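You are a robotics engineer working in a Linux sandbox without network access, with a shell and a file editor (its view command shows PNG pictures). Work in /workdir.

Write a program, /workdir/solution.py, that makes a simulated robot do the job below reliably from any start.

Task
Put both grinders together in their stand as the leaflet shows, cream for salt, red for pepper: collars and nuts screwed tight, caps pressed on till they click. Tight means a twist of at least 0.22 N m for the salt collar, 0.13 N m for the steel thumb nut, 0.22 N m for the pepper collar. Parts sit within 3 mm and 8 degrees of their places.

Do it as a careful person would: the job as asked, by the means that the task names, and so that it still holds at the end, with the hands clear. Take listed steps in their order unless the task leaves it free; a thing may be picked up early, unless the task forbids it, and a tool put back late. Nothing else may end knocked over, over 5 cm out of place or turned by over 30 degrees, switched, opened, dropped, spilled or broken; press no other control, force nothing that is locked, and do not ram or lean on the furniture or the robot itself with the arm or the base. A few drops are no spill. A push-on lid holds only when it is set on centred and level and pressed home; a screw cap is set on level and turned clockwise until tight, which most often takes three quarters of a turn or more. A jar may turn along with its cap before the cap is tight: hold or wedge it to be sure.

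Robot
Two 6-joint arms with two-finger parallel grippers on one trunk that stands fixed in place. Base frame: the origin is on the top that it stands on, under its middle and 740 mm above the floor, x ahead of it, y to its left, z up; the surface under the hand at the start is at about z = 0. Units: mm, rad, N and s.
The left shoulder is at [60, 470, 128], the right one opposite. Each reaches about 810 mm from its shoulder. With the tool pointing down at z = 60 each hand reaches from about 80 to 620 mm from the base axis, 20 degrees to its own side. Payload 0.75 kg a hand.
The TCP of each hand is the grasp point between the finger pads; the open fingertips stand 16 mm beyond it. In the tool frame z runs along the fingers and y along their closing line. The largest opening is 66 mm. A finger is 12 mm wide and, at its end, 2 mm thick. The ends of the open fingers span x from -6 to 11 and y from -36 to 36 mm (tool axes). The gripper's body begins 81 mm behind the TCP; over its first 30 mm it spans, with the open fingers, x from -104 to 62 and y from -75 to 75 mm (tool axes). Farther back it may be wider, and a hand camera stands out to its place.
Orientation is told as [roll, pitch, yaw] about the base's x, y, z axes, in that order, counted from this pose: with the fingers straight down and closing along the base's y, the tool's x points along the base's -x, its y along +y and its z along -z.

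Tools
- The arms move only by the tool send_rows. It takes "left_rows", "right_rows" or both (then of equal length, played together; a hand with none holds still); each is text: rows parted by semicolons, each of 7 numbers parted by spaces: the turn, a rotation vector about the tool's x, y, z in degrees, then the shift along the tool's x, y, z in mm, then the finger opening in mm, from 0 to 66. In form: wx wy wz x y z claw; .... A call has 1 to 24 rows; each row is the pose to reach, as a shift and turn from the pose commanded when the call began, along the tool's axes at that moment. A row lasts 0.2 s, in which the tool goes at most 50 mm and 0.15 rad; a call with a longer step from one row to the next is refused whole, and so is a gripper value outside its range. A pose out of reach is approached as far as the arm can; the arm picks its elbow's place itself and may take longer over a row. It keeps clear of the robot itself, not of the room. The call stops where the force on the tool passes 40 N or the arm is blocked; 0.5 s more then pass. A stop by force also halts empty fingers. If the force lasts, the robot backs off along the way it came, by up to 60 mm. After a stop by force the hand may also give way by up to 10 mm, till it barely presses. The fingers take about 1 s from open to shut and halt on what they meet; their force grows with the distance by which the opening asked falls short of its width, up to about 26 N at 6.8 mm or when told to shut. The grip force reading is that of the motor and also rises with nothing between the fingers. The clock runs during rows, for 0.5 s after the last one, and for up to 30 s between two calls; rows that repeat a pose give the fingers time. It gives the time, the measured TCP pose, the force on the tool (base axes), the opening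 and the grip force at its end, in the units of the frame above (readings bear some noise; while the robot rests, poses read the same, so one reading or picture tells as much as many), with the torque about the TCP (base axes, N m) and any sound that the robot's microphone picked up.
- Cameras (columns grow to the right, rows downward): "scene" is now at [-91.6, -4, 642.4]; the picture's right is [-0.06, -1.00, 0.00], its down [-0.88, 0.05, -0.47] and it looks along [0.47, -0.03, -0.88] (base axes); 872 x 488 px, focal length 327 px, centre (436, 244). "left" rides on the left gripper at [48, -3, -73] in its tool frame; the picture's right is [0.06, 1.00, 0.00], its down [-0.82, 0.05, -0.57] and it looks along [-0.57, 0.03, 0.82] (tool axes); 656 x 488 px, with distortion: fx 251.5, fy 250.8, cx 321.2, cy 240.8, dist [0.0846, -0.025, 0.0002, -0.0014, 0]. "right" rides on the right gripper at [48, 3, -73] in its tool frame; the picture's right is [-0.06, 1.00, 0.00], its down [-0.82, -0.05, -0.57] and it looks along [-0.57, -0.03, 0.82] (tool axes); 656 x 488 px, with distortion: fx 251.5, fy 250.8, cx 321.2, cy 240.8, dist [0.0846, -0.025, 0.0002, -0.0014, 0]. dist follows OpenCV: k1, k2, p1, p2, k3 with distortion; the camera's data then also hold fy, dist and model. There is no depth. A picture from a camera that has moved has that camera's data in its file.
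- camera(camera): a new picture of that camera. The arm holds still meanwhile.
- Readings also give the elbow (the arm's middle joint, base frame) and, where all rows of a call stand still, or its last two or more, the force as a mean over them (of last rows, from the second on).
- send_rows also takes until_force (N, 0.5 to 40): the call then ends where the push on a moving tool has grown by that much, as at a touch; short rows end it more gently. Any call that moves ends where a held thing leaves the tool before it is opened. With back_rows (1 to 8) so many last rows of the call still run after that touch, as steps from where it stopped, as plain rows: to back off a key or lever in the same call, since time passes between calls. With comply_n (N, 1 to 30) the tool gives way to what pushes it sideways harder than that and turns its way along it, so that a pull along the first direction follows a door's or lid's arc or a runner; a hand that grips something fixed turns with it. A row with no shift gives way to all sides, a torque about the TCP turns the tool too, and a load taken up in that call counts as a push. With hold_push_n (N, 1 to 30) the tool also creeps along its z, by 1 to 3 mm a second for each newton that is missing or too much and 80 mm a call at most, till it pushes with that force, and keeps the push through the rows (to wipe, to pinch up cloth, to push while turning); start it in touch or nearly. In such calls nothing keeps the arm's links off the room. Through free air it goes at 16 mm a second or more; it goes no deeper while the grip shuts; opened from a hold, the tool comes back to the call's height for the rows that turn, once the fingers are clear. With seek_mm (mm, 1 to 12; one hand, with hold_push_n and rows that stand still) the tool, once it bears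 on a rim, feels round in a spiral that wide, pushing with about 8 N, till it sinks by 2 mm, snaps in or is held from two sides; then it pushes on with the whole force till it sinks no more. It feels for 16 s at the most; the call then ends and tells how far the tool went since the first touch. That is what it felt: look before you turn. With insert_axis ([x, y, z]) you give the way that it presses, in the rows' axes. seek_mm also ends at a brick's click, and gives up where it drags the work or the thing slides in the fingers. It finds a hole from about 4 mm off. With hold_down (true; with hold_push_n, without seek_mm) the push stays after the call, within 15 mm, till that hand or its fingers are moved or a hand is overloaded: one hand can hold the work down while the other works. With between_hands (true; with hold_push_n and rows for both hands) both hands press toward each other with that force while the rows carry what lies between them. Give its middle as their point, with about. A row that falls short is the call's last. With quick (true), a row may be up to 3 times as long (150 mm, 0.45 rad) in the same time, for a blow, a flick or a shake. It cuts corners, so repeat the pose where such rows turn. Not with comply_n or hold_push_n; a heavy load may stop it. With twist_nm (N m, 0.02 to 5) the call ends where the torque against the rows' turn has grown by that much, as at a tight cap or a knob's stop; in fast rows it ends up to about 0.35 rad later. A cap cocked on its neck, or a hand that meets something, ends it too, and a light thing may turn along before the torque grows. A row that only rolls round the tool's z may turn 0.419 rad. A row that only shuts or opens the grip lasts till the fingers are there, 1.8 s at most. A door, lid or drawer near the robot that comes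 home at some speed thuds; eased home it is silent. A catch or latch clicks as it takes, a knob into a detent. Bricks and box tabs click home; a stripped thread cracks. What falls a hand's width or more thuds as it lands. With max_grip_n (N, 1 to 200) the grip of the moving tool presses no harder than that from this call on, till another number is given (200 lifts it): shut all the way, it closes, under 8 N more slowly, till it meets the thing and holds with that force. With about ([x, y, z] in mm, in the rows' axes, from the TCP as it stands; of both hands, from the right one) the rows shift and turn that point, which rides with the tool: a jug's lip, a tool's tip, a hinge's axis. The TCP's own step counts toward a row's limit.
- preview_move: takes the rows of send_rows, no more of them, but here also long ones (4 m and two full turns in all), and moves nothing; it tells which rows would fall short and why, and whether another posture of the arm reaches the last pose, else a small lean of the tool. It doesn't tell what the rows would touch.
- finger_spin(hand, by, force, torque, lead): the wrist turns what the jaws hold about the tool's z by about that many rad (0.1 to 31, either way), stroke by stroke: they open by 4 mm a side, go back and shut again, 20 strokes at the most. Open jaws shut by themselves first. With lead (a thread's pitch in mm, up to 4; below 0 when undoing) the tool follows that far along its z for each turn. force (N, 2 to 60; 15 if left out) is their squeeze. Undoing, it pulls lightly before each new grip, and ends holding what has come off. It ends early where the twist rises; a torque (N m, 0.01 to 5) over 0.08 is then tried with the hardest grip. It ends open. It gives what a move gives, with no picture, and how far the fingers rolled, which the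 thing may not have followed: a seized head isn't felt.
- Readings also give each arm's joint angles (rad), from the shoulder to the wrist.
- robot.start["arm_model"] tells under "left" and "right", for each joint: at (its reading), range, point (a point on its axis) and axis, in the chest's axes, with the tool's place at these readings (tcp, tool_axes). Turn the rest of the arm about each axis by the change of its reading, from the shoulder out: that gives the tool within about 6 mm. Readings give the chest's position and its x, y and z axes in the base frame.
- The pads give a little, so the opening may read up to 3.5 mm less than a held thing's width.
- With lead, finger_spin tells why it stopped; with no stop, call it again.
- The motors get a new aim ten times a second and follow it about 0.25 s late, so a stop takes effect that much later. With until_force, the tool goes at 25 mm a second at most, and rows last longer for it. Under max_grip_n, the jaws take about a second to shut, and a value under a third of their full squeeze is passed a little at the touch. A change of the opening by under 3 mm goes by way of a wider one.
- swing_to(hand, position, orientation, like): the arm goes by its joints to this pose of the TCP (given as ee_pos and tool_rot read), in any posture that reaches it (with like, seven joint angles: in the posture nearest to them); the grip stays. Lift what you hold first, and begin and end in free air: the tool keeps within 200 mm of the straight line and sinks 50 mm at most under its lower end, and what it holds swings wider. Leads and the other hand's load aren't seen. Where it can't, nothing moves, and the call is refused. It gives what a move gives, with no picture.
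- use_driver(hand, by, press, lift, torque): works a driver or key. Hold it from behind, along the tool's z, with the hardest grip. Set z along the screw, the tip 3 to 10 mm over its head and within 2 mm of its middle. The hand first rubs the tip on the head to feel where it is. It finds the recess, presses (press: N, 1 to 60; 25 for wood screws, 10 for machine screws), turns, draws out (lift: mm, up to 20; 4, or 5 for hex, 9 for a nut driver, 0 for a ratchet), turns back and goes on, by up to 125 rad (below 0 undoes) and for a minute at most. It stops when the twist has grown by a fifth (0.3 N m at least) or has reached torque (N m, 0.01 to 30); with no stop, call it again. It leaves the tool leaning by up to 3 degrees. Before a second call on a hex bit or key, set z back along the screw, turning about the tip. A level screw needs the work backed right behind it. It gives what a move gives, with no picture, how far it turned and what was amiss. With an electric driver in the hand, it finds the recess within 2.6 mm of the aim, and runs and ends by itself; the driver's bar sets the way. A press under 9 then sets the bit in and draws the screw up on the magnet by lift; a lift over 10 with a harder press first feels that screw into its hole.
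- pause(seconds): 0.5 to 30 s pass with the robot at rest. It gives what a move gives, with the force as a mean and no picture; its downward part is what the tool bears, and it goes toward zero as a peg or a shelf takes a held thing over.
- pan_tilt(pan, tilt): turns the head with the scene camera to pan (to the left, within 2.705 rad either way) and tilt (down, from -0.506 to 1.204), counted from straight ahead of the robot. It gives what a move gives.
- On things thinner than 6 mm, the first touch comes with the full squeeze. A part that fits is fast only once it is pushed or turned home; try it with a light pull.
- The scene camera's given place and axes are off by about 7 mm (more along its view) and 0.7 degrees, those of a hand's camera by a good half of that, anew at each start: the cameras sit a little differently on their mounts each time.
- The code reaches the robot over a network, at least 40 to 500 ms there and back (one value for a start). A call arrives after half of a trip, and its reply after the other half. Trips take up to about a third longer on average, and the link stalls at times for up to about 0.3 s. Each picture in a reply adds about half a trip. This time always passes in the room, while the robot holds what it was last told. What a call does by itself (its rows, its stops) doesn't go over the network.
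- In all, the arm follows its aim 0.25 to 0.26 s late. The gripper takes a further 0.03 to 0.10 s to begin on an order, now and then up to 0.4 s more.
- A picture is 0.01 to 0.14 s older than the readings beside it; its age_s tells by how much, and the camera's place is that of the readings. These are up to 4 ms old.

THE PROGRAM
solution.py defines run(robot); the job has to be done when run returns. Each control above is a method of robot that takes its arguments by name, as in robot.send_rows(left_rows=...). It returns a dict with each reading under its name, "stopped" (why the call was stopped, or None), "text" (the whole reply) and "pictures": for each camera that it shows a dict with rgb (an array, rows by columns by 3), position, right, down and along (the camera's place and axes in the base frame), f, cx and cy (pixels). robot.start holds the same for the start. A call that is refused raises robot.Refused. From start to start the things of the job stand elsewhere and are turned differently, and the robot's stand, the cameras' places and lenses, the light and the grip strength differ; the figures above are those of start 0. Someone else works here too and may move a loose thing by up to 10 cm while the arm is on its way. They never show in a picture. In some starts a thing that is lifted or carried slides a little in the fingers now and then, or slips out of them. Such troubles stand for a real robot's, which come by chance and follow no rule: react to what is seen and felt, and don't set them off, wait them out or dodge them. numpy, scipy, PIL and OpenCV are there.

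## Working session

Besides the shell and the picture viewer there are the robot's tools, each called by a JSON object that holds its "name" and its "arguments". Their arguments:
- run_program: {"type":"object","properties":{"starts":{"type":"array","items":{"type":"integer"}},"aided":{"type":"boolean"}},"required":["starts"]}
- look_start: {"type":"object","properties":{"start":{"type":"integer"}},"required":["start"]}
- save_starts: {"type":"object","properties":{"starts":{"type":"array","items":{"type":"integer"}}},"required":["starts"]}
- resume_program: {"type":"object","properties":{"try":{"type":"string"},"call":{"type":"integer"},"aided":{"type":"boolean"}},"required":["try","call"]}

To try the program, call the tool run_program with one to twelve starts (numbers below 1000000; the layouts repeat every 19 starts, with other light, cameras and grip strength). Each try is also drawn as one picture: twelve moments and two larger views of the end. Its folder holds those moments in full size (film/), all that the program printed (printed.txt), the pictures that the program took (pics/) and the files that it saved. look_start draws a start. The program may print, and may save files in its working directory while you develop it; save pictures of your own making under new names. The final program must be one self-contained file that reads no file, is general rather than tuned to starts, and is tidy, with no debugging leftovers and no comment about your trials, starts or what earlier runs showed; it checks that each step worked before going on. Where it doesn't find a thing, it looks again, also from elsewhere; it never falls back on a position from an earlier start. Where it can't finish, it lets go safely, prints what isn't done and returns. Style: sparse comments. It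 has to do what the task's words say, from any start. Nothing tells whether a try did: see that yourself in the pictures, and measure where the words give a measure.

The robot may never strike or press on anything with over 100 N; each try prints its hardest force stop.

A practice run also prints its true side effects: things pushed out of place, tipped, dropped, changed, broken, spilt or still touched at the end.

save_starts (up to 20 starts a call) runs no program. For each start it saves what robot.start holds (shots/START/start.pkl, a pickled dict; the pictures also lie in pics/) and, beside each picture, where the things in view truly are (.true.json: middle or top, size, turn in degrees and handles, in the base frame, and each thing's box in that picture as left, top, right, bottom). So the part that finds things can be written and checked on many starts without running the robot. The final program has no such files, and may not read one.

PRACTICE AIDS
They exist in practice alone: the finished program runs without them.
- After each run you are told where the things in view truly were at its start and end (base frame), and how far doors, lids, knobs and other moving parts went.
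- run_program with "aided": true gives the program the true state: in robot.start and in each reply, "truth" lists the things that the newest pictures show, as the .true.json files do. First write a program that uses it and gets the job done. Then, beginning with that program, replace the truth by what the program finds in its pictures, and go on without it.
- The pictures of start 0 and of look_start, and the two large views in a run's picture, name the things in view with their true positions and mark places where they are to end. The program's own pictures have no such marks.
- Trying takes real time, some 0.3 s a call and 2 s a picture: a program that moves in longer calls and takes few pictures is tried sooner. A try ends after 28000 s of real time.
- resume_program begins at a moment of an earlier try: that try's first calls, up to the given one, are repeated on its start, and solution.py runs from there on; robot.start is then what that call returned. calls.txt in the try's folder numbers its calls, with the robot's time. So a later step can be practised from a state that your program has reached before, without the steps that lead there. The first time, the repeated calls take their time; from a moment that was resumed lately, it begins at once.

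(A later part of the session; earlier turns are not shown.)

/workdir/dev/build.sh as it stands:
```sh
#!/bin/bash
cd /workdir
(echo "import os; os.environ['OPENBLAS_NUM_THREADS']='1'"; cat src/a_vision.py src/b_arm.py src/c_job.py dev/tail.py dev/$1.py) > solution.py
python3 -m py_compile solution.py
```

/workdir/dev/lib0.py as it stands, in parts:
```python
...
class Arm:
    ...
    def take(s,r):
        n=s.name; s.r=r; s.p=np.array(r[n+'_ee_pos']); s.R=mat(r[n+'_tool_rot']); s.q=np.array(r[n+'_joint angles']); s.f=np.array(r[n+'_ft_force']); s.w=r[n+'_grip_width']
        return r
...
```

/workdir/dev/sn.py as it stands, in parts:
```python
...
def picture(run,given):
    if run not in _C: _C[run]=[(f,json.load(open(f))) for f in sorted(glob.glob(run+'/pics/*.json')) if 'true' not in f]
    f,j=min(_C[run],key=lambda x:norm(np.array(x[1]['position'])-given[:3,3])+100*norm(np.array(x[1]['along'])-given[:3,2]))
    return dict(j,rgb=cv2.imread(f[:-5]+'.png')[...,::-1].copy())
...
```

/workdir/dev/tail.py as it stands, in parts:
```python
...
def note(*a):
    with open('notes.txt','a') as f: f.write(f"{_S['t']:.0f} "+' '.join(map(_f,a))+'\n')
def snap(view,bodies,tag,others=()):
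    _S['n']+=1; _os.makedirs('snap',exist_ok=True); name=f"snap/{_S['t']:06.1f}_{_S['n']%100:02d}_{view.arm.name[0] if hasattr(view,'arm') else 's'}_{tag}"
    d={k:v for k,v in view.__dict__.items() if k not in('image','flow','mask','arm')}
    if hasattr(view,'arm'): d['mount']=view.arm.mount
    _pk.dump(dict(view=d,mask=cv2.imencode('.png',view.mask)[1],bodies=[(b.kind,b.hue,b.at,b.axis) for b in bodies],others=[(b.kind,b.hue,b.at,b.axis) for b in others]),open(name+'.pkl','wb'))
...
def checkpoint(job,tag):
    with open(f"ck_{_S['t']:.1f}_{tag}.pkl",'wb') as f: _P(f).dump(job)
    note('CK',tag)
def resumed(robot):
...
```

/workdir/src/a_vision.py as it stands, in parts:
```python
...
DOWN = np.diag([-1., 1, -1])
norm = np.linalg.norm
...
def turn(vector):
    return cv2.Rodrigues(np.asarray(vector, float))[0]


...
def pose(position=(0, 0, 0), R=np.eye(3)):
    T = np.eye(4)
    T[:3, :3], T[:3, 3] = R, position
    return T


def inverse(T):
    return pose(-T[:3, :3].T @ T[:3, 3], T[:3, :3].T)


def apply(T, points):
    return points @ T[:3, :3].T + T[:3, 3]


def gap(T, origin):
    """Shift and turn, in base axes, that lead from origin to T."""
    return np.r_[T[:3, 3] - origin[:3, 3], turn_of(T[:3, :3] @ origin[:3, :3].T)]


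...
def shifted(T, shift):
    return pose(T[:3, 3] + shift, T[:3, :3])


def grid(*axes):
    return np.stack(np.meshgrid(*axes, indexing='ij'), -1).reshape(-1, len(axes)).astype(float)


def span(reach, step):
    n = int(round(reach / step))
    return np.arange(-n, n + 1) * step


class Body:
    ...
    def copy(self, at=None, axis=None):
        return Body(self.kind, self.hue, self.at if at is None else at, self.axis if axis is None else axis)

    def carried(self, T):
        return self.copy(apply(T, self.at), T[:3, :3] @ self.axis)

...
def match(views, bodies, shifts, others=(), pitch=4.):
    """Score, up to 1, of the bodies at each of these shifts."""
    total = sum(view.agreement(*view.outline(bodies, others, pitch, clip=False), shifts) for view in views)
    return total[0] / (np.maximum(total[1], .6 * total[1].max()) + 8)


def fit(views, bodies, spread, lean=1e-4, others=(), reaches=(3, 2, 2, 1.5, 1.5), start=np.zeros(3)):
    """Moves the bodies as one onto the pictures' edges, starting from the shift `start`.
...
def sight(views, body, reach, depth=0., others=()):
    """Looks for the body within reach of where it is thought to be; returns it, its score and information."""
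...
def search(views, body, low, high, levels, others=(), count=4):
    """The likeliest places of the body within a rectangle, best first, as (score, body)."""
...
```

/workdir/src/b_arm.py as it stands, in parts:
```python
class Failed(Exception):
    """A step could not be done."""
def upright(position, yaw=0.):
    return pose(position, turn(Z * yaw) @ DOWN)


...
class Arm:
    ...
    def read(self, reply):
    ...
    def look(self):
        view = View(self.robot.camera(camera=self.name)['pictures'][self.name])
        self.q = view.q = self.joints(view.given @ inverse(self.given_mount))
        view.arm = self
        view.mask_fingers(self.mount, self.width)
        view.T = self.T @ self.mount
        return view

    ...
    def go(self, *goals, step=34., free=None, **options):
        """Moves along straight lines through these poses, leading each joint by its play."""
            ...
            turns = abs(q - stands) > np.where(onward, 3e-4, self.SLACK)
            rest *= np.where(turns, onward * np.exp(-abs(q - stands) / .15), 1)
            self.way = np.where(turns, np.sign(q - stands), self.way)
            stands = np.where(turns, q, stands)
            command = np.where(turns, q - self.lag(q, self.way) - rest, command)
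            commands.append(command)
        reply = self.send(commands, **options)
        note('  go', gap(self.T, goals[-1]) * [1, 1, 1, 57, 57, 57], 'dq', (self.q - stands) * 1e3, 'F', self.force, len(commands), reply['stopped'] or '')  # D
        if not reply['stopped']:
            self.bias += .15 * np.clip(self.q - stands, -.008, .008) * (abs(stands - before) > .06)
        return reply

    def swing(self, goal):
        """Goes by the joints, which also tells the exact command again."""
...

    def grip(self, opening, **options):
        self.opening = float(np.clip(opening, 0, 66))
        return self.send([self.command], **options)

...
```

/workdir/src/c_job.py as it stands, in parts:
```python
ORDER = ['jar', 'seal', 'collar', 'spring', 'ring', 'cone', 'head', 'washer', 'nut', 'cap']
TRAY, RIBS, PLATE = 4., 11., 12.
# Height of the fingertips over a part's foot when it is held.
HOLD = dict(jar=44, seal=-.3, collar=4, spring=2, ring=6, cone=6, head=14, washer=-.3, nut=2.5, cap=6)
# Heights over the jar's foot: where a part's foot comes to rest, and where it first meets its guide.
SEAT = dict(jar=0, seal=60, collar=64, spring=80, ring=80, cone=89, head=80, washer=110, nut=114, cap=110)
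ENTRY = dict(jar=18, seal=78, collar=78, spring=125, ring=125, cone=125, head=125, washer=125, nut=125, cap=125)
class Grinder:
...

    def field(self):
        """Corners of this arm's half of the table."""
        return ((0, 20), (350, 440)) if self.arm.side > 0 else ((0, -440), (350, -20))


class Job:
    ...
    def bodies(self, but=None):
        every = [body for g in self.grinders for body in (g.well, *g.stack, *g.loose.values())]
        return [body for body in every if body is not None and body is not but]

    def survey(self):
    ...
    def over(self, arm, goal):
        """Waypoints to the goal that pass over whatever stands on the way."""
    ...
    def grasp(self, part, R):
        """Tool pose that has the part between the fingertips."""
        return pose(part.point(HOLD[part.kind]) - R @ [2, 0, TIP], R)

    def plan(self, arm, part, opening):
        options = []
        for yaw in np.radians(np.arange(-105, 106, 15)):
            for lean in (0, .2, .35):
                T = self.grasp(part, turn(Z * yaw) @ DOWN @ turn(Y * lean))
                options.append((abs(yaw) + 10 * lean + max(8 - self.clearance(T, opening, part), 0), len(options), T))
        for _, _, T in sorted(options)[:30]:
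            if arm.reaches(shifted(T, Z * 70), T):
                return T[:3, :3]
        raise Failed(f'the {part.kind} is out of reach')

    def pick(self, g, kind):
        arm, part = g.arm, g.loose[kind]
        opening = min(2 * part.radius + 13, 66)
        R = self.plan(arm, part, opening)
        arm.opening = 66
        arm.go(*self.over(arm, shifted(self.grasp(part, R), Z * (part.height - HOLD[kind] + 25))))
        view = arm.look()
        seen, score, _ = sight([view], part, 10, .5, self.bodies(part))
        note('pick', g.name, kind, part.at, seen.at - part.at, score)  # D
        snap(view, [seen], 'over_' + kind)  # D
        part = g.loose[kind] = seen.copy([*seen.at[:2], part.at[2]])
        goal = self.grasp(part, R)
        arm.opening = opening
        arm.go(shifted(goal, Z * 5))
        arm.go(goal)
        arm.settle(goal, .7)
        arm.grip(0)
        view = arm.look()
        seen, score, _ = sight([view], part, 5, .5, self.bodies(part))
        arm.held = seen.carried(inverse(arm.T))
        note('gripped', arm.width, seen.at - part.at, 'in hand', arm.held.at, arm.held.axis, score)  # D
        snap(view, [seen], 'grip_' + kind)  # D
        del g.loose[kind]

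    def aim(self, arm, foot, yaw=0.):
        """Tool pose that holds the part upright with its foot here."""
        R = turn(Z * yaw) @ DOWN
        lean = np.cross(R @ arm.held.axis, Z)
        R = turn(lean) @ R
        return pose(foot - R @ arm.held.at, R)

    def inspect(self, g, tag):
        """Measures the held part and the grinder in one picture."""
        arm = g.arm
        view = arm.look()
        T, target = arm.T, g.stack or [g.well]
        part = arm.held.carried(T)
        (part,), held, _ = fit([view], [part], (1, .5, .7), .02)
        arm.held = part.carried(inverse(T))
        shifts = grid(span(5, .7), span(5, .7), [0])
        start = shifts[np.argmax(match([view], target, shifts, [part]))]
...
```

View /workdir/pics/a.png

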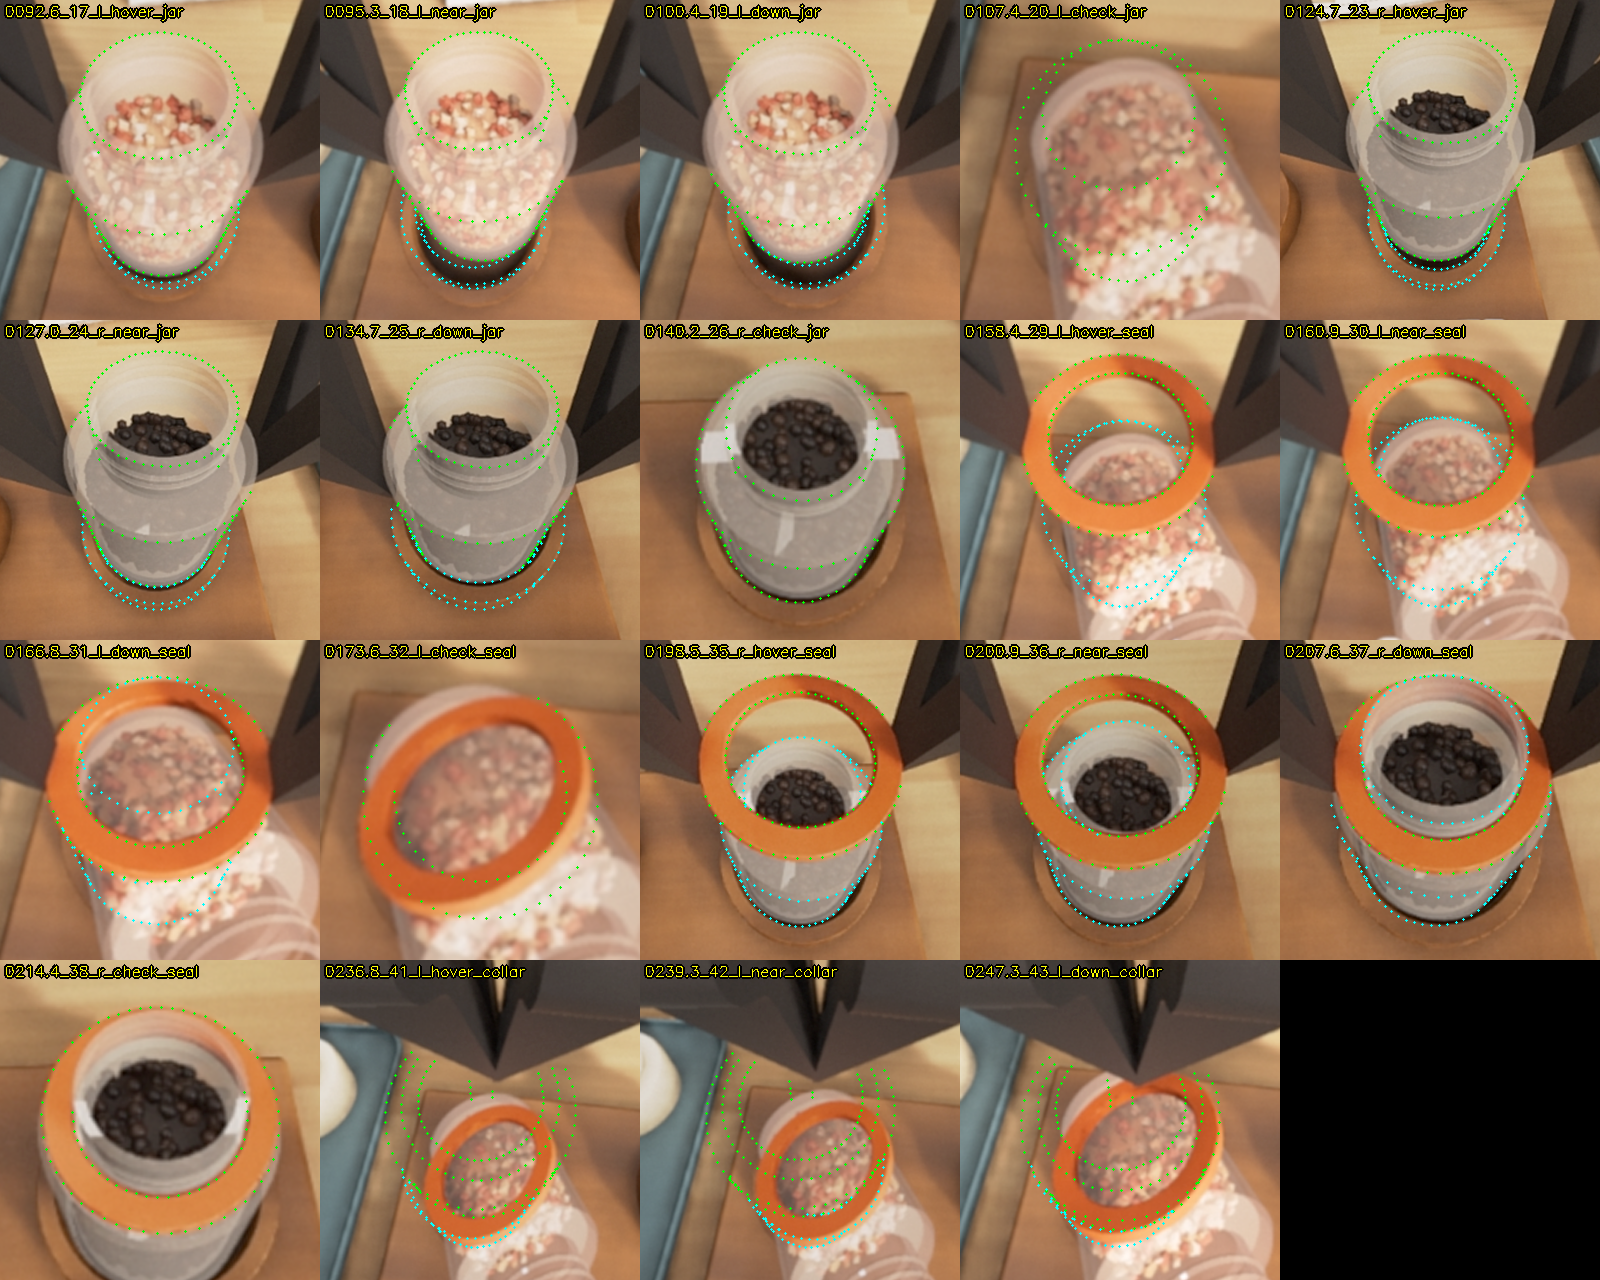

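```bash
cd /workdir; grep -h "stopped in" runs/007_start9/notes.txt | head -1 | cut -c100-600; python3 - <<'EOF'
s=open('src/c_job.py').read()
a=s.index("    def pick(self, g, kind):")
new='''    def pick(self, g, kind):
        arm, part = g.arm, g.loose[kind]
        opening = min(2 * part.radius + 13, 66)
        for _ in range(4):
            R = self.plan(arm, part, opening)
            arm.opening = 66
            self.travel(arm, shifted(self.grasp(part, R), Z * (part.height - HOLD[kind] + 28)))
            view = arm.look()
            seen, score, _ = sight([view], part, 10, .5, self.bodies(part))
            note('pick', g.name, kind, part.at, seen.at - part.at, score)  # D
            snap(view, [seen], 'over_' + kind)  # D
            if score > .42:
                break
            part = g.loose[kind] = self.find(g, part)
        else:
            raise Failed(f'the {kind} is not where it seemed')
        part = g.loose[kind] = seen.copy([*seen.at[:2], part.at[2]])
        goal = self.grasp(part, R)
        arm.opening = opening
        arm.go(shifted(goal, Z * 7))
        arm.go(goal)
        if norm(gap(goal, arm.T)[:2]) > .5:
            arm.go(shifted(goal, Z * gap(arm.T, goal)[2]), free=WRIST)
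        arm.grip(0)
        view = arm.look()
        seen, score, _ = sight([view], part, 4, .5, self.bodies(part))
        note('gripped', arm.width, seen.at - part.at, 'in hand', seen.carried(inverse(arm.T)).at, score)  # D
        snap(view, [seen], 'grip_' + kind)  # D
        arm.take(seen)
        del g.loose[kind]

    def find(self, g, part):
        arm = g.arm
        views = []
        for shift in ((20, 0), (-40, -40 * arm.side)):
            self.travel(arm, upright([*(part.at[:2] + shift), 170]))
            views.append(arm.look())
        found = search(views, part, part.at[:2] - 110, part.at[:2] + 110, [0, TRAY, RIBS], self.bodies(part))
        note('find', part.kind, [(s, b.at) for s, b in found])  # D
        snap(views[0], [b for _, b in found], 'find_' + part.kind)  # D
        if not found or found[0][0] < .42:
            raise Failed(f'the {part.kind} cannot be found')
        return found[0][1]

    def aim(self, arm, foot, yaw=0.):
        """Tool pose that holds the part upright with its foot here."""
        R = turn(Z * yaw) @ DOWN
        R = turn(np.cross(R @ arm.held.axis, Z)) @ R
        return pose(foot - R @ arm.held.at, R)

    def inspect(self, g, reach, tag):
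        """Measures the held part and the grinder in one picture."""
        arm = g.arm
        view, T = arm.look(), arm.T
        (part,), held, _ = fit([view], [arm.held.carried(T)], (.7, .4, .5), .02)
        arm.held = part.carried(inverse(T))
        guides = g.guides()
        others = [part] + [body for body in self.bodies() if body not in guides]
        shifts = grid(span(reach, .7), span(reach, .7), [0])
        start = shifts[np.argmax(match([view], guides, shifts, others) - .03 * (shifts ** 2).sum(1) / reach ** 2)]
        seen, found, _ = fit([view], guides, (reach / 2, reach / 2, .3), others=others, start=start,
                             reaches=(2, 2, 1.5, 1.5))
        note('inspect', tag, arm.width, 'in hand', arm.held.at, arm.held.axis, held, 'target', seen[0].at - guides[0].at, found)  # D
        snap(view, [part, *seen], tag + '_' + part.kind, others[1:])  # D
        if found > .35:
            g.shift((seen[0].at - guides[0].at) * [1, 1, 0])
        return found

    def place(self, g, kind, yaw=0.):
        arm = g.arm
        aside = np.array([20, 55 * arm.side, 0]) * (arm.held.radius > 12)
        self.travel(arm, self.aim(arm, g.point(ENTRY[kind] + 22) + aside, yaw))
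        if self.inspect(g, 8, 'far') < .4:
            raise Failed('the grinder is not where it was')
        arm.go(self.aim(arm, g.point(ENTRY[kind] + 20), yaw), self.aim(arm, g.point(ENTRY[kind] + 12), yaw))
        arm.go(self.aim(arm, g.point(ENTRY[kind] + 4), yaw))
        self.inspect(g, 1.5, 'near')
        for _ in range(3):
            goal = self.aim(arm, g.point(g.level()), yaw)
            note('off', g.offset())  # D
            if norm(g.offset()) < .25:
                break
            arm.go(goal, free=WRIST)
        self.inspect(g, 1.5, 'last')  # D
        note('off', g.offset())  # D
        for i, height in enumerate(np.r_[np.arange(ENTRY[kind] - 4, SEAT[kind] + 2, -10), SEAT[kind], SEAT[kind] - 3, SEAT[kind] - 6]):
            arm.go(self.aim(arm, g.point(height), yaw), free=None if i else (1, *WRIST))
            note('foot at', g.level(), 'for', height, 'off', g.offset())  # D
            if g.level() > height + 2.2:
                break
        self.inspect(g, 1.5, 'down')  # D

    def release(self, g, yaw=0.):
        arm = g.arm
        part = arm.held.carried(arm.T)
        level = g.level()
        arm.held = None
        arm.grip(arm.width + 5)
        arm.go(shifted(arm.T, Z * 12))
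        arm.opening = 66
        arm.go(shifted(arm.T, Z * 15), upright(g.point(max(ENTRY[part.kind], level + part.height) + 30), yaw))
        self.check(g, part.copy(g.point(level), Z))

    def check(self, g, part):
        view = g.arm.look()
        shifts = grid(span(3, 1), span(3, 1), span(8, 1))
        start = shifts[np.argmax(match([view], [part], shifts, g.stack))]
        (seen,), score, _ = fit([view], [part], (2, 2, 6), .03, others=g.stack, start=start)
        note('check', part.kind, seen.at - g.point(0), seen.axis, score)  # D
        snap(view, [seen], 'check_' + part.kind, g.stack)  # D
        g.stack.append(seen.copy([*seen.at[:2], PLATE if part.kind == 'jar' else seen.at[2]], Z))

    def travel(self, arm, goal):
        arm.go(*self.over(arm, goal))

    def park(self, g):
        goal = upright((190, 240 * g.arm.side, 150))
        self.travel(g.arm, goal)
        if g.arm.adrift:
            g.arm.swing(shifted(goal, Z * 10))
'''
s=s[:a]+new
s=s.replace('''    def field(self):''','''    def guides(self):
        """The parts that the next one is centred on."""
        kinds = ('collar', 'head') if len(self.stack) > 2 else ('jar',)
        return [body for body in self.stack if body.kind in kinds] or [self.well]

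    def point(self, height):
        """On the grinder's axis, this far over the jar's foot."""
        return np.r_[self.guides()[0].at[:2], PLATE + height]

    def shift(self, shift):
        for body in (self.well, *self.stack):
            body.at += shift

    def level(self):
        return apply(self.arm.T, self.arm.held.at)[2] - PLATE

    def offset(self):
        return (apply(self.arm.T, self.arm.held.at) - self.point(0))[:2]

    def field(self):''')
s=s.replace("TRAY, RIBS, PLATE = 4., 11., 12.","TRAY, RIBS, PLATE = 4., 11., 12.\nWRIST = (3, 4)")
s=s.replace("seal=-.3","seal=-.8").replace("washer=-.3","washer=-.6")
s=s.replace("SEAT = dict(jar=0, seal=60,","SEAT = dict(jar=0, seal=62,")
s=s.replace("if arm.reaches(shifted(T, Z * 70), T):","if arm.reaches(shifted(T, Z * 70), shifted(T, [-2, 4 * arm.side, -3])):")
s=s.replace("options.append((abs(yaw) + 10 * lean","options.append((abs(yaw + .1 * arm.side) + 10 * lean")
open('src/c_job.py','w').write(s)
s=open('src/b_arm.py').read()
s=s.replace('''    def grip(self, opening''','''    def take(self, part):
        self.held, self.span = part.carried(inverse(self.T)), self.width

    def grip(self, opening''')
s=s.replace('''        if not reply['stopped']:
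            self.bias''','''        if self.held is not None and self.width < self.span - 4:
            raise Failed('slipped')
        if not reply['stopped']:
            self.bias''')
open('src/b_arm.py','w').write(s)
EOF
cat > dev/x2.py <<'EOF'
def run(robot):
    robot,job=resumed(robot)
    try:
        job=Job(robot); job.survey(); job.grinders[1].arm.grip(66); checkpoint(job,'survey')
        for kind in ('jar','seal'):
            for g in job.grinders:
                job.pick(g,kind); job.place(g,kind); job.release(g); job.park(g); checkpoint(job,g.name+kind)
        g=job.grinders[0]; job.pick(g,'collar'); job.place(g,'collar',1.2); g.arm.grip(0); checkpoint(job,'collar_down')
    except Failed as e: print(e)
EOF
dev/build.sh x2
```

```text
] 5 stopped in row 5 (left hand): the force on the tool passed its limit at 47 N (the readings are from after the stop); the commanded pose is now the measured one
```

{"name": "run_program", "arguments": {"starts": [2,5,9,12]}}

```text
start 2: the program ran to its end; ended at 146 s after 90 calls; force stops 0; side effects: none; picture: runs/008_start2/film.png
truly, at the start (base frame, mm): grinder stand middle [195.0, -18.0, 15.0], turned -106.0 degrees; rock salt jar middle [250.0, 318.0, 43.0], turned -90.0 degrees; jar seal middle [155.0, 318.0, 13.0], turned -90.0 degrees; burr spring middle [65.0, 160.0, 9.0], turned -90.0 degrees; ring burr middle [140.0, 160.0, 11.0], turned -90.0 degrees; cone burr middle [102.0, 200.0, 11.0], turned -90.0 degrees; salt twist head middle [250.0, 162.0, 21.0], turned -90.0 degrees; nylon washer middle [65.0, 240.0, 13.0], turned -90.0 degrees; peppercorn jar middle [250.0, -353.0, 43.0], turned -90.0 degrees; jar seal middle [155.0, -353.0, 13.0], turned -90.0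 degrees; burr spring middle [65.0, -194.0, 9.0], turned -90.0 degrees; ring burr middle [140.0, -195.0, 11.0], turned -90.0 degrees; cone burr middle [102.0, -235.0, 11.0], turned -90.0 degrees; pepper twist head middle [250.0, -197.0, 21.0], turned -90.0 degrees; nylon washer middle [65.0, -274.0, 13.0], turned -90.0 degrees; salt collar middle [250.0, 240.0, 34.0], turned -90.0 degrees
truly, at the end (base frame, mm): grinder stand middle [195.0, -18.0, 15.0], turned -106.0 degrees; rock salt jar middle [218.0, 29.0, 51.0], turned -92.0 degrees; jar seal middle [158.0, 316.0, 13.0], turned -90.0 degrees; burr spring middle [65.0, 160.0, 9.0], turned -90.0 degrees; ring burr middle [140.0, 160.0, 11.0], turned -90.0 degrees; cone burr middle [102.0, 200.0, 11.0], turned -90.0 degrees; salt twist head middle [250.0, 162.0, 21.0], turned -90.0 degrees; nylon washer middle [65.0, 240.0, 13.0], turned -90.0 degrees; peppercorn jar middle [187.0, -70.0, 51.0], turned -97.0 degrees; jar seal middle [155.0, -353.0, 13.0], turned -90.0 degrees; burr spring middle [65.0, -194.0, 9.0], turned -90.0 degrees; ring burr middle [140.0, -195.0, 11.0], turned -90.0 degrees; cone burr middle [102.0, -235.0, 11.0], turned -90.0 degrees; pepper twist head middle [250.0, -197.0, 21.0], turned -90.0 degrees; nylon washer middle [65.0, -274.0, 13.0], turned -90.0 degrees; salt collar middle [250.0, 240.0, 34.0], turned -90.0 degrees
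slipped

start 5: the program ran to its end; ended at 209 s after 154 calls; force stops 0; side effects: gr salt collar is still touched; picture: runs/008_start5/film.png
truly, at the start (base frame, mm): grinder stand middle [192.0, -17.0, 15.0], turned -95.0 degrees; rock salt jar middle [241.0, 309.0, 43.0], turned -93.0 degrees; jar seal middle [146.0, 314.0, 13.0], turned -93.0 degrees; ring burr middle [122.0, 158.0, 11.0], turned -93.0 degrees; cone burr middle [86.0, 200.0, 11.0], turned -93.0 degrees; salt twist head middle [232.0, 153.0, 21.0], turned -93.0 degrees; nylon washer middle [52.0, 242.0, 13.0], turned -93.0 degrees; peppercorn jar middle [243.0, -355.0, 43.0], turned -94.0 degrees; jar seal middle [148.0, -348.0, 13.0], turned -94.0 degrees; ring burr middle [144.0, -190.0, 11.0], turned -94.0 degrees; cone burr middle [103.0, -227.0, 11.0], turned -94.0 degrees; pepper twist head middle [254.0, -199.0, 21.0], turned -94.0 degrees; nylon washer middle [64.0, -264.0, 13.0], turned -94.0 degrees; salt collar middle [236.0, 231.0, 34.0], turned -93.0 degrees; steel thumb nut middle [56.0, 319.0, 10.0], turned -93.0 degrees; salt dust cap middle [151.0, 236.0, 15.0], turned -93.0 degrees
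truly, at the end (base frame, mm): grinder stand middle [192.0, -17.0, 15.0], turned -95.0 degrees; rock salt jar middle [203.0, 35.0, 51.0], turned -90.0 degrees; jar seal middle [204.0, 35.0, 76.0], turned -92.0 degrees; burr spring middle [47.0, 162.0, 9.0], turned -93.0 degrees; ring burr middle [122.0, 157.0, 11.0], turned -93.0 degrees; cone burr middle [86.0, 200.0, 11.0], turned -93.0 degrees; salt twist head middle [232.0, 153.0, 21.0], turned -93.0 degrees; nylon washer middle [52.0, 242.0, 13.0], turned -93.0 degrees; peppercorn jar middle [196.0, -69.0, 51.0], turned -95.0 degrees; jar seal middle [196.0, -69.0, 76.0], turned -134.0 degrees; ring burr middle [131.0, -193.0, 11.0], turned -88.0 degrees; cone burr middle [89.0, -236.0, 11.0], turned -87.0 degrees; pepper twist head middle [241.0, -193.0, 21.0], turned -89.0 degrees; nylon washer middle [60.0, -273.0, 13.0], turned -89.0 degrees; salt collar middle [203.0, 34.0, 123.0], turned -9.0 degrees; steel thumb nut middle [56.0, 319.0, 10.0], turned -93.0 degrees

start 9: the program ran to its end; ended at 257 s after 158 calls; force stops 0; side effects: gr salt collar is still touched; picture: runs/008_start9/film.png
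truly, at the start (base frame, mm): grinder stand middle [200.0, -4.0, 15.0], turned -91.0 degrees; rock salt jar middle [250.0, 318.0, 43.0], turned -90.0 degrees; jar seal middle [155.0, 318.0, 13.0], turned -90.0 degrees; burr spring middle [65.0, 160.0, 9.0], turned -90.0 degrees; ring burr middle [140.0, 160.0, 11.0], turned -90.0 degrees; cone burr middle [102.0, 200.0, 11.0], turned -90.0 degrees; salt twist head middle [250.0, 162.0, 21.0], turned -90.0 degrees; nylon washer middle [65.0, 240.0, 13.0], turned -90.0 degrees; peppercorn jar middle [250.0, -358.0, 43.0], turned -90.0 degrees; jar seal middle [155.0, -358.0, 13.0], turned -90.0 degrees; burr spring middle [65.0, -200.0, 9.0], turned -90.0 degrees; ring burr middle [140.0, -200.0, 11.0], turned -90.0 degrees; cone burr middle [102.0, -240.0, 11.0], turned -90.0 degrees; pepper twist head middle [250.0, -202.0, 21.0], turned -90.0 degrees; nylon washer middle [65.0, -280.0, 13.0], turned -90.0 degrees; salt collar middle [250.0, 240.0, 34.0], turned -90.0 degrees
truly, at the end (base frame, mm): grinder stand middle [200.0, -4.0, 15.0], turned -92.0 degrees; rock salt jar middle [210.0, 48.0, 51.0], turned -90.0 degrees; jar seal middle [210.0, 47.0, 76.0], turned -75.0 degrees; burr spring middle [65.0, 160.0, 9.0], turned -90.0 degrees; ring burr middle [140.0, 160.0, 11.0], turned -90.0 degrees; cone burr middle [102.0, 200.0, 11.0], turned -90.0 degrees; salt twist head middle [250.0, 162.0, 21.0], turned -90.0 degrees; nylon washer middle [65.0, 240.0, 13.0], turned -90.0 degrees; peppercorn jar middle [207.0, -57.0, 51.0], turned -83.0 degrees; jar seal middle [207.0, -56.0, 76.0], turned -135.0 degrees; burr spring middle [61.0, -203.0, 9.0], turned -89.0 degrees; ring burr middle [135.0, -201.0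, 11.0], turned -89.0 degrees; cone burr middle [98.0, -242.0, 11.0], turned -89.0 degrees; pepper twist head middle [245.0, -201.0, 21.0], turned -89.0 degrees; nylon washer middle [62.0, -281.0, 13.0], turned -89.0 degrees; salt collar middle [210.0, 48.0, 121.0], turned -6.0 degrees

start 12: the program ran to its end; ended at 73 s after 44 calls; force stops 0; side effects: gr salt jar is still touched; picture: runs/008_start12/film.png
truly, at the start (base frame, mm): grinder stand middle [154.0, -23.0, 15.0], turned -72.0 degrees; rock salt jar middle [244.0, 311.0, 43.0], turned -93.0 degrees; jar seal middle [149.0, 317.0, 13.0], turned -93.0 degrees; ring burr middle [125.0, 160.0, 11.0], turned -93.0 degrees; cone burr middle [90.0, 202.0, 11.0], turned -93.0 degrees; salt twist head middle [235.0, 156.0, 21.0], turned -93.0 degrees; nylon washer middle [55.0, 244.0, 13.0], turned -93.0 degrees; peppercorn jar middle [250.0, -358.0, 43.0], turned -90.0 degrees; jar seal middle [155.0, -358.0, 13.0], turned -90.0 degrees; ring burr middle [140.0, -200.0, 11.0], turned -90.0 degrees; cone burr middle [102.0, -240.0, 11.0], turned -90.0 degrees; pepper twist head middle [250.0, -202.0, 21.0], turned -90.0 degrees; nylon washer middle [65.0, -280.0, 13.0], turned -90.0 degrees; salt collar middle [240.0, 233.0, 34.0], turned -93.0 degrees; steel thumb nut middle [59.0, 322.0, 10.0], turned -93.0 degrees; salt dust cap middle [155.0, 238.0, 15.0], turned -93.0 degrees
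truly, at the end (base frame, mm): grinder stand middle [232.0, -21.0, 15.0], turned -66.0 degrees; rock salt jar middle [162.0, 84.0, 93.0], turned -93.0 degrees; jar seal middle [149.0, 317.0, 13.0], turned -93.0 degrees; ring burr middle [125.0, 160.0, 11.0], turned -93.0 degrees; cone burr middle [90.0, 202.0, 11.0], turned -93.0 degrees; salt twist head middle [235.0, 156.0, 21.0], turned -93.0 degrees; nylon washer middle [55.0, 244.0, 13.0], turned -93.0 degrees; peppercorn jar middle [250.0, -358.0, 43.0], turned -90.0 degrees; jar seal middle [155.0, -358.0, 13.0], turned -90.0 degrees; ring burr middle [140.0, -200.0, 11.0], turned -90.0 degrees; cone burr middle [102.0, -240.0, 11.0], turned -90.0 degrees; pepper twist head middle [250.0, -202.0, 21.0], turned -90.0 degrees; nylon washer middle [65.0, -280.0, 13.0], turned -90.0 degrees; salt collar middle [240.0, 233.0, 34.0], turned -93.0 degrees; steel thumb nut middle [59.0, 322.0, 10.0], turned -93.0 degrees; salt dust cap middle [155.0, 238.0, 15.0], turned -93.0 degrees
the grinder is not where it was
```

```bash
cd /workdir; sed -n '/CK survey/,$p' runs/008_start5/notes.txt | cut -c1-200
```

```text
73 CK survey
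75   go [-1.3 -0.1 -0.7  0.0  0.2  0.2] dq [ 2.2 -0.6  3.0  2.1 -0.1  5.5] F [0.2 0.3 0.4] 6 
75 pick salt jar [240.4 308.9   4.0] [-0.2 -0.1 -0.5] 0.67
78   go [ 1.5 -0.4  0.8  0.3  0.1 -0.6] dq [ -2.2   6.0  -9.0  -1.3   8.0 -11.6] F [0.2 0.0 1.6] 4 
78   go [-0.0  0.4 -0.5  0.0 -0.2  0.1] dq [ 0.8 -1.1  3.2 -2.6 -4.1  3.1] F [-0.1 -1.1  0.7] 1 
80 gripped 51.10 [ 0.0  1.1 -0.5] in hand [ 1.3  0.1 59.7] 0.74
84   go [-1.3  0.3  0.2 -0.2 -0.1 -0.0] dq [ 2.9 -4.7  6.3 -0.5 -5.1  2.5] F [-0.1 -0.4 -1.3] 14 
84 inspect far 51.10 in hand [ 1.5  0.0 59.9] ax[-0.4  0.1] 0.81 target [0.1 0.3 0.1] 0.61
86   go [-0.5  1.9 -1.3 -0.2  0.1 -0.3] dq [ -1.5  -7.0  15.6   3.1 -11.1  -8.2] F [-0.1  1.3 -1.6] 3 
87   go [-0.2  1.6 -1.9  0.6  0.2  0.1] dq [ 0.6  3.9  0.1 -2.4  6.6  3.1] F [-1.3  3.3 -1.2] 1 
87 inspect near 51.10 in hand [ 1.6 -0.1 59.9] ax[-0.5  0.1] 0.82 target [-0.9  0.1 -0.1] 0.38
87 off [0.8 1.5]
89   go [ 0.7  0.5 -0.5  0.4  0.4  0.2] dq [ 0.2  1.6 -0.9 -2.7  3.4 -3.1] F [-1.4  2.1 -2.4] 1 
89 off [0.3 0.9]
90   go [ 0.6 -1.9  0.4 -0.2  0.5  0.2] dq [-0.4  0.6 -2.2  3.0 -5.5 -2.0] F [-1.2  1.8 -2.4] 1 
90 off [ 0.1 -2.2]
91   go [ 0.0 -0.2 -0.0  0.3  0.6  0.2] dq [ 0.3 -0.1  0.2  1.5  0.9  0.5] F [-0.6  1.9 -2.6] 1 
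91 inspect last 51.10 in hand [ 1.6 -0.1 59.8] ax[-0.4  0.1] 0.81 target [1.7 0.2 0.0] 0.44
91 off [-1.7 -0.3]
92   go [-0.5 -0.3  6.7  0.4  0.2  0.2] dq [ 0.8 -0.2  0.5 -0.5  1.2 -1.7] F [-2.3  1.8 -2.2] 1 
92 foot at 20.70 for 14 off [-0.6  0.2]
92 inspect down 51.10 in hand [ 1.6 -0.1 59.9] ax[-0.5  0.1] 0.79 target [1.6 0.1 0.1] 0.38
95   go [ 0.5  0.5 -2.3  0.2 -0.0  0.0] dq [-0.7  3.4  2.5 -1.6 -2.5 -0.2] F [ 0.7 -1.8 -1.7] 3 
97   go [ 1.1  0.3  0.7 -0.1  0.2  0.2] dq [-4.1  0.0 -2.2  3.8  2.3 -1.4] F [ 0.0 -0.6 -1.6] 4 
97 check jar [-3.1  2.3 11.1] ax[0.7 0.1] 0.37
100   go [-0.1 -1.6  0.4 -0.2 -0.3 -0.1] dq [ 5.4  0.8 -2.3 -3.3 -3.7  3.9] F [ 1.3 -1.4  0.0] 9 
100 CK saltjar
102   go [0.5 0.2 0.2 0.2 0.0 0.1] dq [-3.6  0.5 -1.0  4.1 -1.2 -6.1] F [0.1 0.0 1.0] 5 
102 pick pepper jar [ 247.9 -355.2    4.0] [ 0.7 -0.2 -0.2] 0.62
104   go [ 0.2 -1.0  0.3  0.1  0.1  0.1] dq [-4.2 -1.8  0.4 -0.9  1.5 -2.5] F [ 0.9 -0.1  1.6] 4 
105   go [ 0.0 -0.4  0.8  0.1  0.1  0.1] dq [-3.8 -2.5 -0.8  3.0  3.4 -6.7] F [ 1.0 -0.4  1.4] 1 
107 gripped 50.80 [-0.5 -1.4  0.3] in hand [ 3.1 -0.0 60.9] 0.62
111   go [-1.4  0.6  0.8  0.1 -0.2 -0.0] dq [ 5.1 -2.4  0.5 -2.0 -0.4  5.8] F [ 0.5  0.5 -0.3] 14 
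111 inspect far 50.80 in hand [ 2.7 -0.2 60.7] ax[0.4 0.1] 0.74 target [ 0.5  0.6 -0.1] 0.48
113   go [-2.8 -2.2  0.5  0.0  0.2 -0.1] dq [ 2.9 -9.6 12.5  3.6 -2.1  2.5] F [-0.2 -0.8 -1.2] 3 
114   go [-1.5  0.7 -1.6 -0.3  0.2 -0.2] dq [ 0.0  5.5 -2.4  1.9  2.4  3.1] F [ 0.2 -1.6 -0.8] 3 
114 inspect near 50.80 in hand [ 2.7 -0.2 60.7] ax[0.4 0.1] 0.77 target [-0.2  0.3 -0.0] 0.42
114 off [-1.4  0.2]
116   go [-0.6  0.5  0.0 -0.3  0.2 -0.2] dq [-1.9  1.0 -1.6  6.6  2.2  0.4] F [-0.8  0.5  0.0] 1 
116 off [-0.8  0.2]
117   go [ 2.1  0.6 -0.1 -0.1 -0.5 -0.1] dq [-0.5 -0.9  1.4 -8.7 -7.1  0.6] F [0.2 0.2 0.3] 1 
117 off [2.7 0.5]
118   go [ 0.4  0.3 -0.3 -0.3  0.0 -0.1] dq [-0.1  1.0 -0.4 -1.5 -0.6 -1.9] F [-0.5 -1.8 -1.0] 1 
118 inspect last 50.80 in hand [ 2.8 -0.2 60.7] ax[0.3 0.1] 0.78 target [-1.0  0.2 -0.0] 0.34
118 off [ 0.7 -0.6]
119   go [ 0.2  0.3  4.9 -0.3  0.2 -0.2] dq [ 0.6  2.0 -0.5  0.2  0.0  3.2] F [-0.5 -1.5 -0.7] 1 
119 foot at 18.91 for 14 off [0.0 0.0]
119 inspect down 50.80 in hand [ 2.8 -0.2 60.7] ax[0.3 0.1] 0.78 target [1.4 0.0 0.0] 0.39
122   go [-0.2  1.2 -3.7 -0.3  0.2  0.1] dq [ 0.7 11.1 -3.6  1.4 -1.4 -0.7] F [-0.5  0.0 -2.4] 3 
124   go [ 0.4 -0.1 -1.2  0.1  0.2 -0.2] dq [-2.7  1.0  2.7  3.7 -3.8 -0.8] F [ 0.3  0.2 -1.4] 4 
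124 check jar [-1.6 -0.1  7.7] ax[0.9 0.1] 0.36
127   go [ 1.6  1.5 -0.2  0.2 -0.1 -0.0] dq [-2.4  4.7 -3.7 -0.2 -5.0 -1.8] F [ 1.3  1.4 -0.1] 8 
127 CK pepperjar
130   go [ 1.3 -0.3 -1.4  0.1  0.1  0.2] dq [-4.0  9.8 -1.6  0.2 -5.0  0.4] F [0.2 0.1 1.5] 7 
130 pick salt seal [145.2 313.1  11.0] [0.1 0.5 0.3] 0.88
131   go [-1.5 -0.6  0.3  0.1  0.1 -0.3] dq [ 7.0 -0.1 -1.2  2.2  3.5 -0.5] F [ 1.0 -0.5  0.7] 3 
132   go [-1.7 -0.6  0.2 -0.0  0.1 -0.4] dq [ 7.6 -0.7 -0.1  2.7  2.0 -0.1] F [ 0.1 -0.8  1.1] 1 
133   go [ 0.4  0.1 -0.2  0.0 -0.3 -0.8] dq [-4.6 -0.1  0.9  2.1 -2.4 -6.2] F [-0.3 -0.3  0.7] 1 
135 gripped 46.50 [-0.2  0.2  0.2] in hand [ 3.8 -0.1 15.9] 0.79
139   go [ 1.1 -1.4  2.8 -0.2  0.1 -0.1] dq [ -2.5   1.2 -11.3   3.5   7.3  -5.5] F [-0.8  2.8 -0.6] 12 
139 inspect far 46.50 in hand [ 3.9 -0.1 15.9] ax[-0.0  1.1] 0.66 target [ 1.0 -2.5  0.2] 0.63
141   go [-2.1  0.1 -0.9  0.2 -0.0 -0.2] dq [ 5.0  0.7  1.8 -1.7  1.2  2.7] F [0.2 1.8 0.1] 3 
142   go [ 1.5 -2.2  3.4 -0.4 -0.2  0.1] dq [ -1.0   0.7 -12.9  -1.4   4.5  -1.4] F [-0.6  0.6  1.5] 1 
142 inspect near 46.50 in hand [ 4.0 -0.0 15.9] ax[0.6 1.4] 0.67 target [-0.1  0.0  0.1] 0.71
142 off [ 1.8 -2.7]
143   go [-0.2  2.6 -2.4  0.6 -0.3  0.3] dq [-1.5 -0.5  9.6 -0.2 -0.2 -2.8] F [ 0.6 -1.4  1.5] 1 
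143 off [-0.2  2.8]
144   go [-0.3  0.9 -1.0  0.1 -0.3  0.5] dq [ 0.5  0.5  2.3 -1.7  0.9  2.4] F [ 0.6 -1.3  1.1] 1 
144 off [-0.2  0.8]
145   go [-0.2  0.8 -0.1 -0.1 -0.3  0.5] dq [-0.4 -0.8  1.6  0.1  1.3 -0.5] F [ 0.2  0.5 -0.6] 1 
145 inspect last 46.50 in hand [ 3.7  0.0 15.9] ax[-0.5  1.4] 0.70 target [0.0 0.0 0.2] 0.68
145 off [0.3 0.4]
147   go [ 0.3 -0.1  1.6 -0.1  0.9  0.5] dq [ -0.6  -9.9  10.1   1.8 -12.6  -4.4] F [-0.2 -0.5  0.1] 3 
147 foot at 75.63 for 74 off [ 0.0 -0.2]
148   go [ 0.4 -0.4  1.1 -0.0  0.1  0.1] dq [-1.5  0.9 -5.3  2.2  5.0 -0.6] F [-0.5 -1.3  4.5] 3 
148 foot at 63.12 for 62 off [ 0.4 -0.4]
149   go [ 0.7 -0.9  3.8 -0.5 -0.1  0.1] dq [ 0.1 -3.3 -7.9 -1.6  6.4  0.6] F [ 0.8  0.2 11.9] 1 
149 foot at 62.81 for 59 off [ 0.7 -1.1]
149 inspect down 46.50 in hand [ 3.7 -0.0 15.9] ax[-1.5  1.9] 0.64 target [ 0.1 -1.1  0.4] 0.67
153   go [-0.2 -0.3 -1.2  0.3  0.3  0.1] dq [-0.7  5.8 -5.3  3.1  5.4 -1.1] F [ 0.6 -1.5 -1.2] 3 
155   go [ 0.0  0.5 -1.7  0.1  0.2 -0.3] dq [-0.7  1.7  2.9  0.7 -1.7 -5.5] F [ 1.0 -3.3 -1.0] 4 
155 check seal [-0.2  2.8 62.6] ax[1.0 0.4] 0.67
158   go [ 2.2  2.1  1.1 -0.1 -0.2  0.1] dq [-9.6 -5.7  1.3 -2.2  1.4 -6.6] F [ 0.5 -1.9 -0.5] 10 
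158 CK saltseal
158 preview [ 153.3 -353.4   24.2] -0.00  row 2 (row 2: the arm would meet the robot's body; short by 71.0 mm and 0.0 rad; no clear posture reaches the last pose from here)
158 preview [ 153.3 -352.9   24.2] 0.26  row 2 (row 2: the arm would meet the robot's body; short by 64.0 mm and 0.0 rad; no clear posture reaches the last pose from here)
158 preview [ 153.3 -353.9   24.2] -0.26  row 1, 2 (row 1: the arm would meet the robot's body; short by 4.0 mm and 0.0 rad; no clear posture reaches the last pose from here)
158 preview [ 153.1 -352.4   24.2] 0.52  row 2 (row 2: the arm would meet the robot's body; short by 40.0 mm and 0.0 rad; no clear posture reaches the last pose from here; it does with the tool turned
158 preview [ 153.1 -354.4   24.2] -0.52  row 1, 2 (row 1: the arm would meet the robot's body; short by 6.0 mm and 0.017 rad; no clear posture reaches the last pose from here)
163   go [ 3.2 -1.3 -1.4 -0.3 -0.1  0.3] dq [-13.9  11.2  -1.3  -6.7  -6.7 -14.9] F [-0.4  0.8  1.7] 11 
163 pick pepper seal [ 153.3 -349.4   11.0] [-0.3 -0.5  0.1] 0.81
165   go [0.5 0.1 0.4 0.0 0.0 0.1] dq [-2.8  0.1 -1.9  0.6  1.7 -5.1] F [ 0.7 -0.3  1.5] 3 
166   go [-0.4 -0.2 -0.6 -0.1  0.1 -0.2] dq [ 3.7  3.0  0.8 -2.1 -0.9  8.6] F [ 0.0 -0.5  1.6] 1 
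167 gripped 47.90 [ 0.0  0.1 -0.0] in hand [ 1.3 -0.0 15.4] 0.76
171   go [-1.9  0.6  1.6  0.2  0.2  0.0] dq [ 2.4 -3.7 -0.8  5.7  2.8  0.3] F [-0.9 -1.8 -0.8] 13 
171 inspect far 47.90 in hand [ 1.2 -0.1 15.4] ax[0.2 0.1] 0.67 target [-0.2  0.4 -0.1] 0.67
173   go [-2.0 -1.8 -2.2 -0.4  0.0 -0.1] dq [ 3.9 -0.9  9.1 -2.1 -1.1  5.8] F [-0.6 -1.3  0.5] 3 
174   go [-0.6  0.7  1.1 -0.1  0.0 -0.1] dq [ 2.2  2.1 -6.8 -0.5  7.4  3.6] F [-0.3 -0.6  0.0] 1 
174 inspect near 47.90 in hand [ 1.1 -0.1 15.4] ax[0.3 0.5] 0.69 target [ 0.5 -0.2 -0.1] 0.62
174 off [-0.7  0.6]
176   go [ 0.2  0.6 -0.5 -0.6 -0.2  0.1] dq [-0.9  0.8  0.4  1.1 -2.8  0.7] F [0.4 1.9 0.9] 1 
176 off [0.3 0.4]
177   go [ 0.1  0.0 -0.4 -0.7 -0.1  0.1] dq [-0.9 -0.1  1.7  1.5 -1.9 -1.4] F [0.6 0.8 1.0] 1 
177 off [ 0.2 -0.1]
177 inspect last 47.90 in hand [ 1.2 -0.1 15.5] ax[0.7 0.7] 0.70 target [-0.1  0.0 -0.1] 0.64
177 off [ 0.4 -0.7]
178   go [-0.5  0.2  7.0 -1.0 -0.5 -0.1] dq [ 0.7  2.1 -1.3  2.1  2.7  3.7] F [-0.5 -2.2 -0.2] 1 
178 foot at 80.95 for 74 off [-0.3 -0.1]
178 inspect down 47.90 in hand [ 1.1 -0.1 15.5] ax[0.6 0.6] 0.71 target [-0.2  0.0 -0.2] 0.60
181   go [-0.4  0.3 -2.6 -0.3  0.1  0.0] dq [ 1.2  6.3 -0.2 -0.4 -0.7  0.7] F [ 0.1  0.0 -2.5] 3 
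183   go [-1.2  1.3  0.8  0.2 -0.2  0.1] dq [ 4.6 -0.6 -1.8 -2.0 -1.3  3.5] F [ 1.0  3.3 -0.4] 2 
183 check seal [-1.5  0.2 72.3] ax[-1.6 -1.2] 0.32
186   go [-0.4  2.7  1.2  0.1 -0.1 -0.2] dq [ 6.2  4.5 -8.3  0.4  1.6  8.9] F [1.4 2.0 0.3] 8 
186 CK pepperseal
188   go [-0.0 -0.1  1.9 -0.4 -0.0 -0.1] dq [-1.8 -5.9 -0.4  3.3  1.0 -5.0] F [-1.5  1.2 -0.1] 5 
188 pick salt collar [236.3 230.7   4.0] [0.1 0.4 0.3] 0.80
190   go [-1.3  0.9 -0.9  0.2 -0.1 -0.1] dq [ 4.3 -0.6  4.6 -5.2 -1.4  6.1] F [-0.6  0.3  0.8] 5 
191   go [ 0.7 -0.8 -0.3  0.0  0.1 -0.0] dq [-1.0  4.3 -4.4  1.6  1.2 -2.6] F [0.4 0.4 1.6] 1 
192   go [ 0.4 -0.3 -0.4  0.1  0.2 -0.0] dq [-0.4  0.6  1.0  0.2 -4.3 -0.8] F [ 0.0 -0.9  0.0] 1 
194 gripped 49.70 [0.2 0.7 0.3] in hand [ 1.7 -0.0 20.6] 0.62
199   go [ 0.9  0.5  0.1 -0.1 -0.1  0.2] dq [-2.0 -2.2  3.0 -1.1 -3.4  0.9] F [-0.2  1.9 -1.2] 19 
199 inspect far 49.70 in hand [ 1.9 -0.1 20.2] ax[-0.0  0.7] 0.65 target [-0.7  1.9 -0.0] 0.67
201   go [-1.4  1.3  0.8 -0.5 -0.2 -0.2] dq [  1.7 -12.8  17.3   0.5 -13.9  -2.4] F [ 0.5 -0.4  0.9] 3 
202   go [ 0.1 -0.5 -1.1  0.3 -0.1  0.1] dq [-0.4  5.2 -4.0  0.8  3.1  1.5] F [-1.0  3.4  0.1] 3 
202 inspect near 49.70 in hand [ 1.9 -0.1 20.2] ax[-0.0  0.6] 0.69 target [-0.2  0.3  0.0] 0.74
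202 off [ 0.2 -0.9]
204   go [ 0.4 -0.9 -0.2  0.2 -0.1  0.1] dq [-0.7  0.8 -0.6  0.6 -3.5 -4.1] F [-0.3  2.6 -1.2] 1 
204 off [ 0.5 -0.8]
205   go [-0.2  0.5  0.1  0.6  0.2  0.2] dq [-0.6  0.5 -1.0  1.6  4.8 -0.3] F [-1.0  3.1  0.9] 1 
205 off [-0.3  0.7]
206   go [ 0.1 -0.6 -0.1  0.4  0.1  0.2] dq [ 0.6  0.6 -0.7 -1.2 -1.3  0.9] F [-0.4  2.7  0.0] 1 
206 inspect last 49.70 in hand [ 1.9 -0.1 20.3] ax[-0.1  0.6] 0.69 target [ 0.1 -0.2  0.0] 0.69
206 off [-0.3 -0.9]
207   go [ 0.3 -0.0  7.3  0.6  0.1  0.1] dq [-1.1  1.2 -0.7 -0.5  1.7 -4.0] F [-1.1  3.0 -1.7] 1 
207 foot at 81.25 for 74 off [0.2 0.2]
207 inspect down 49.70 in hand [ 1.9 -0.1 20.2] ax[-0.1  0.6] 0.69 target [0.0 0.2 0.0] 0.69
208 CK collar_down
```

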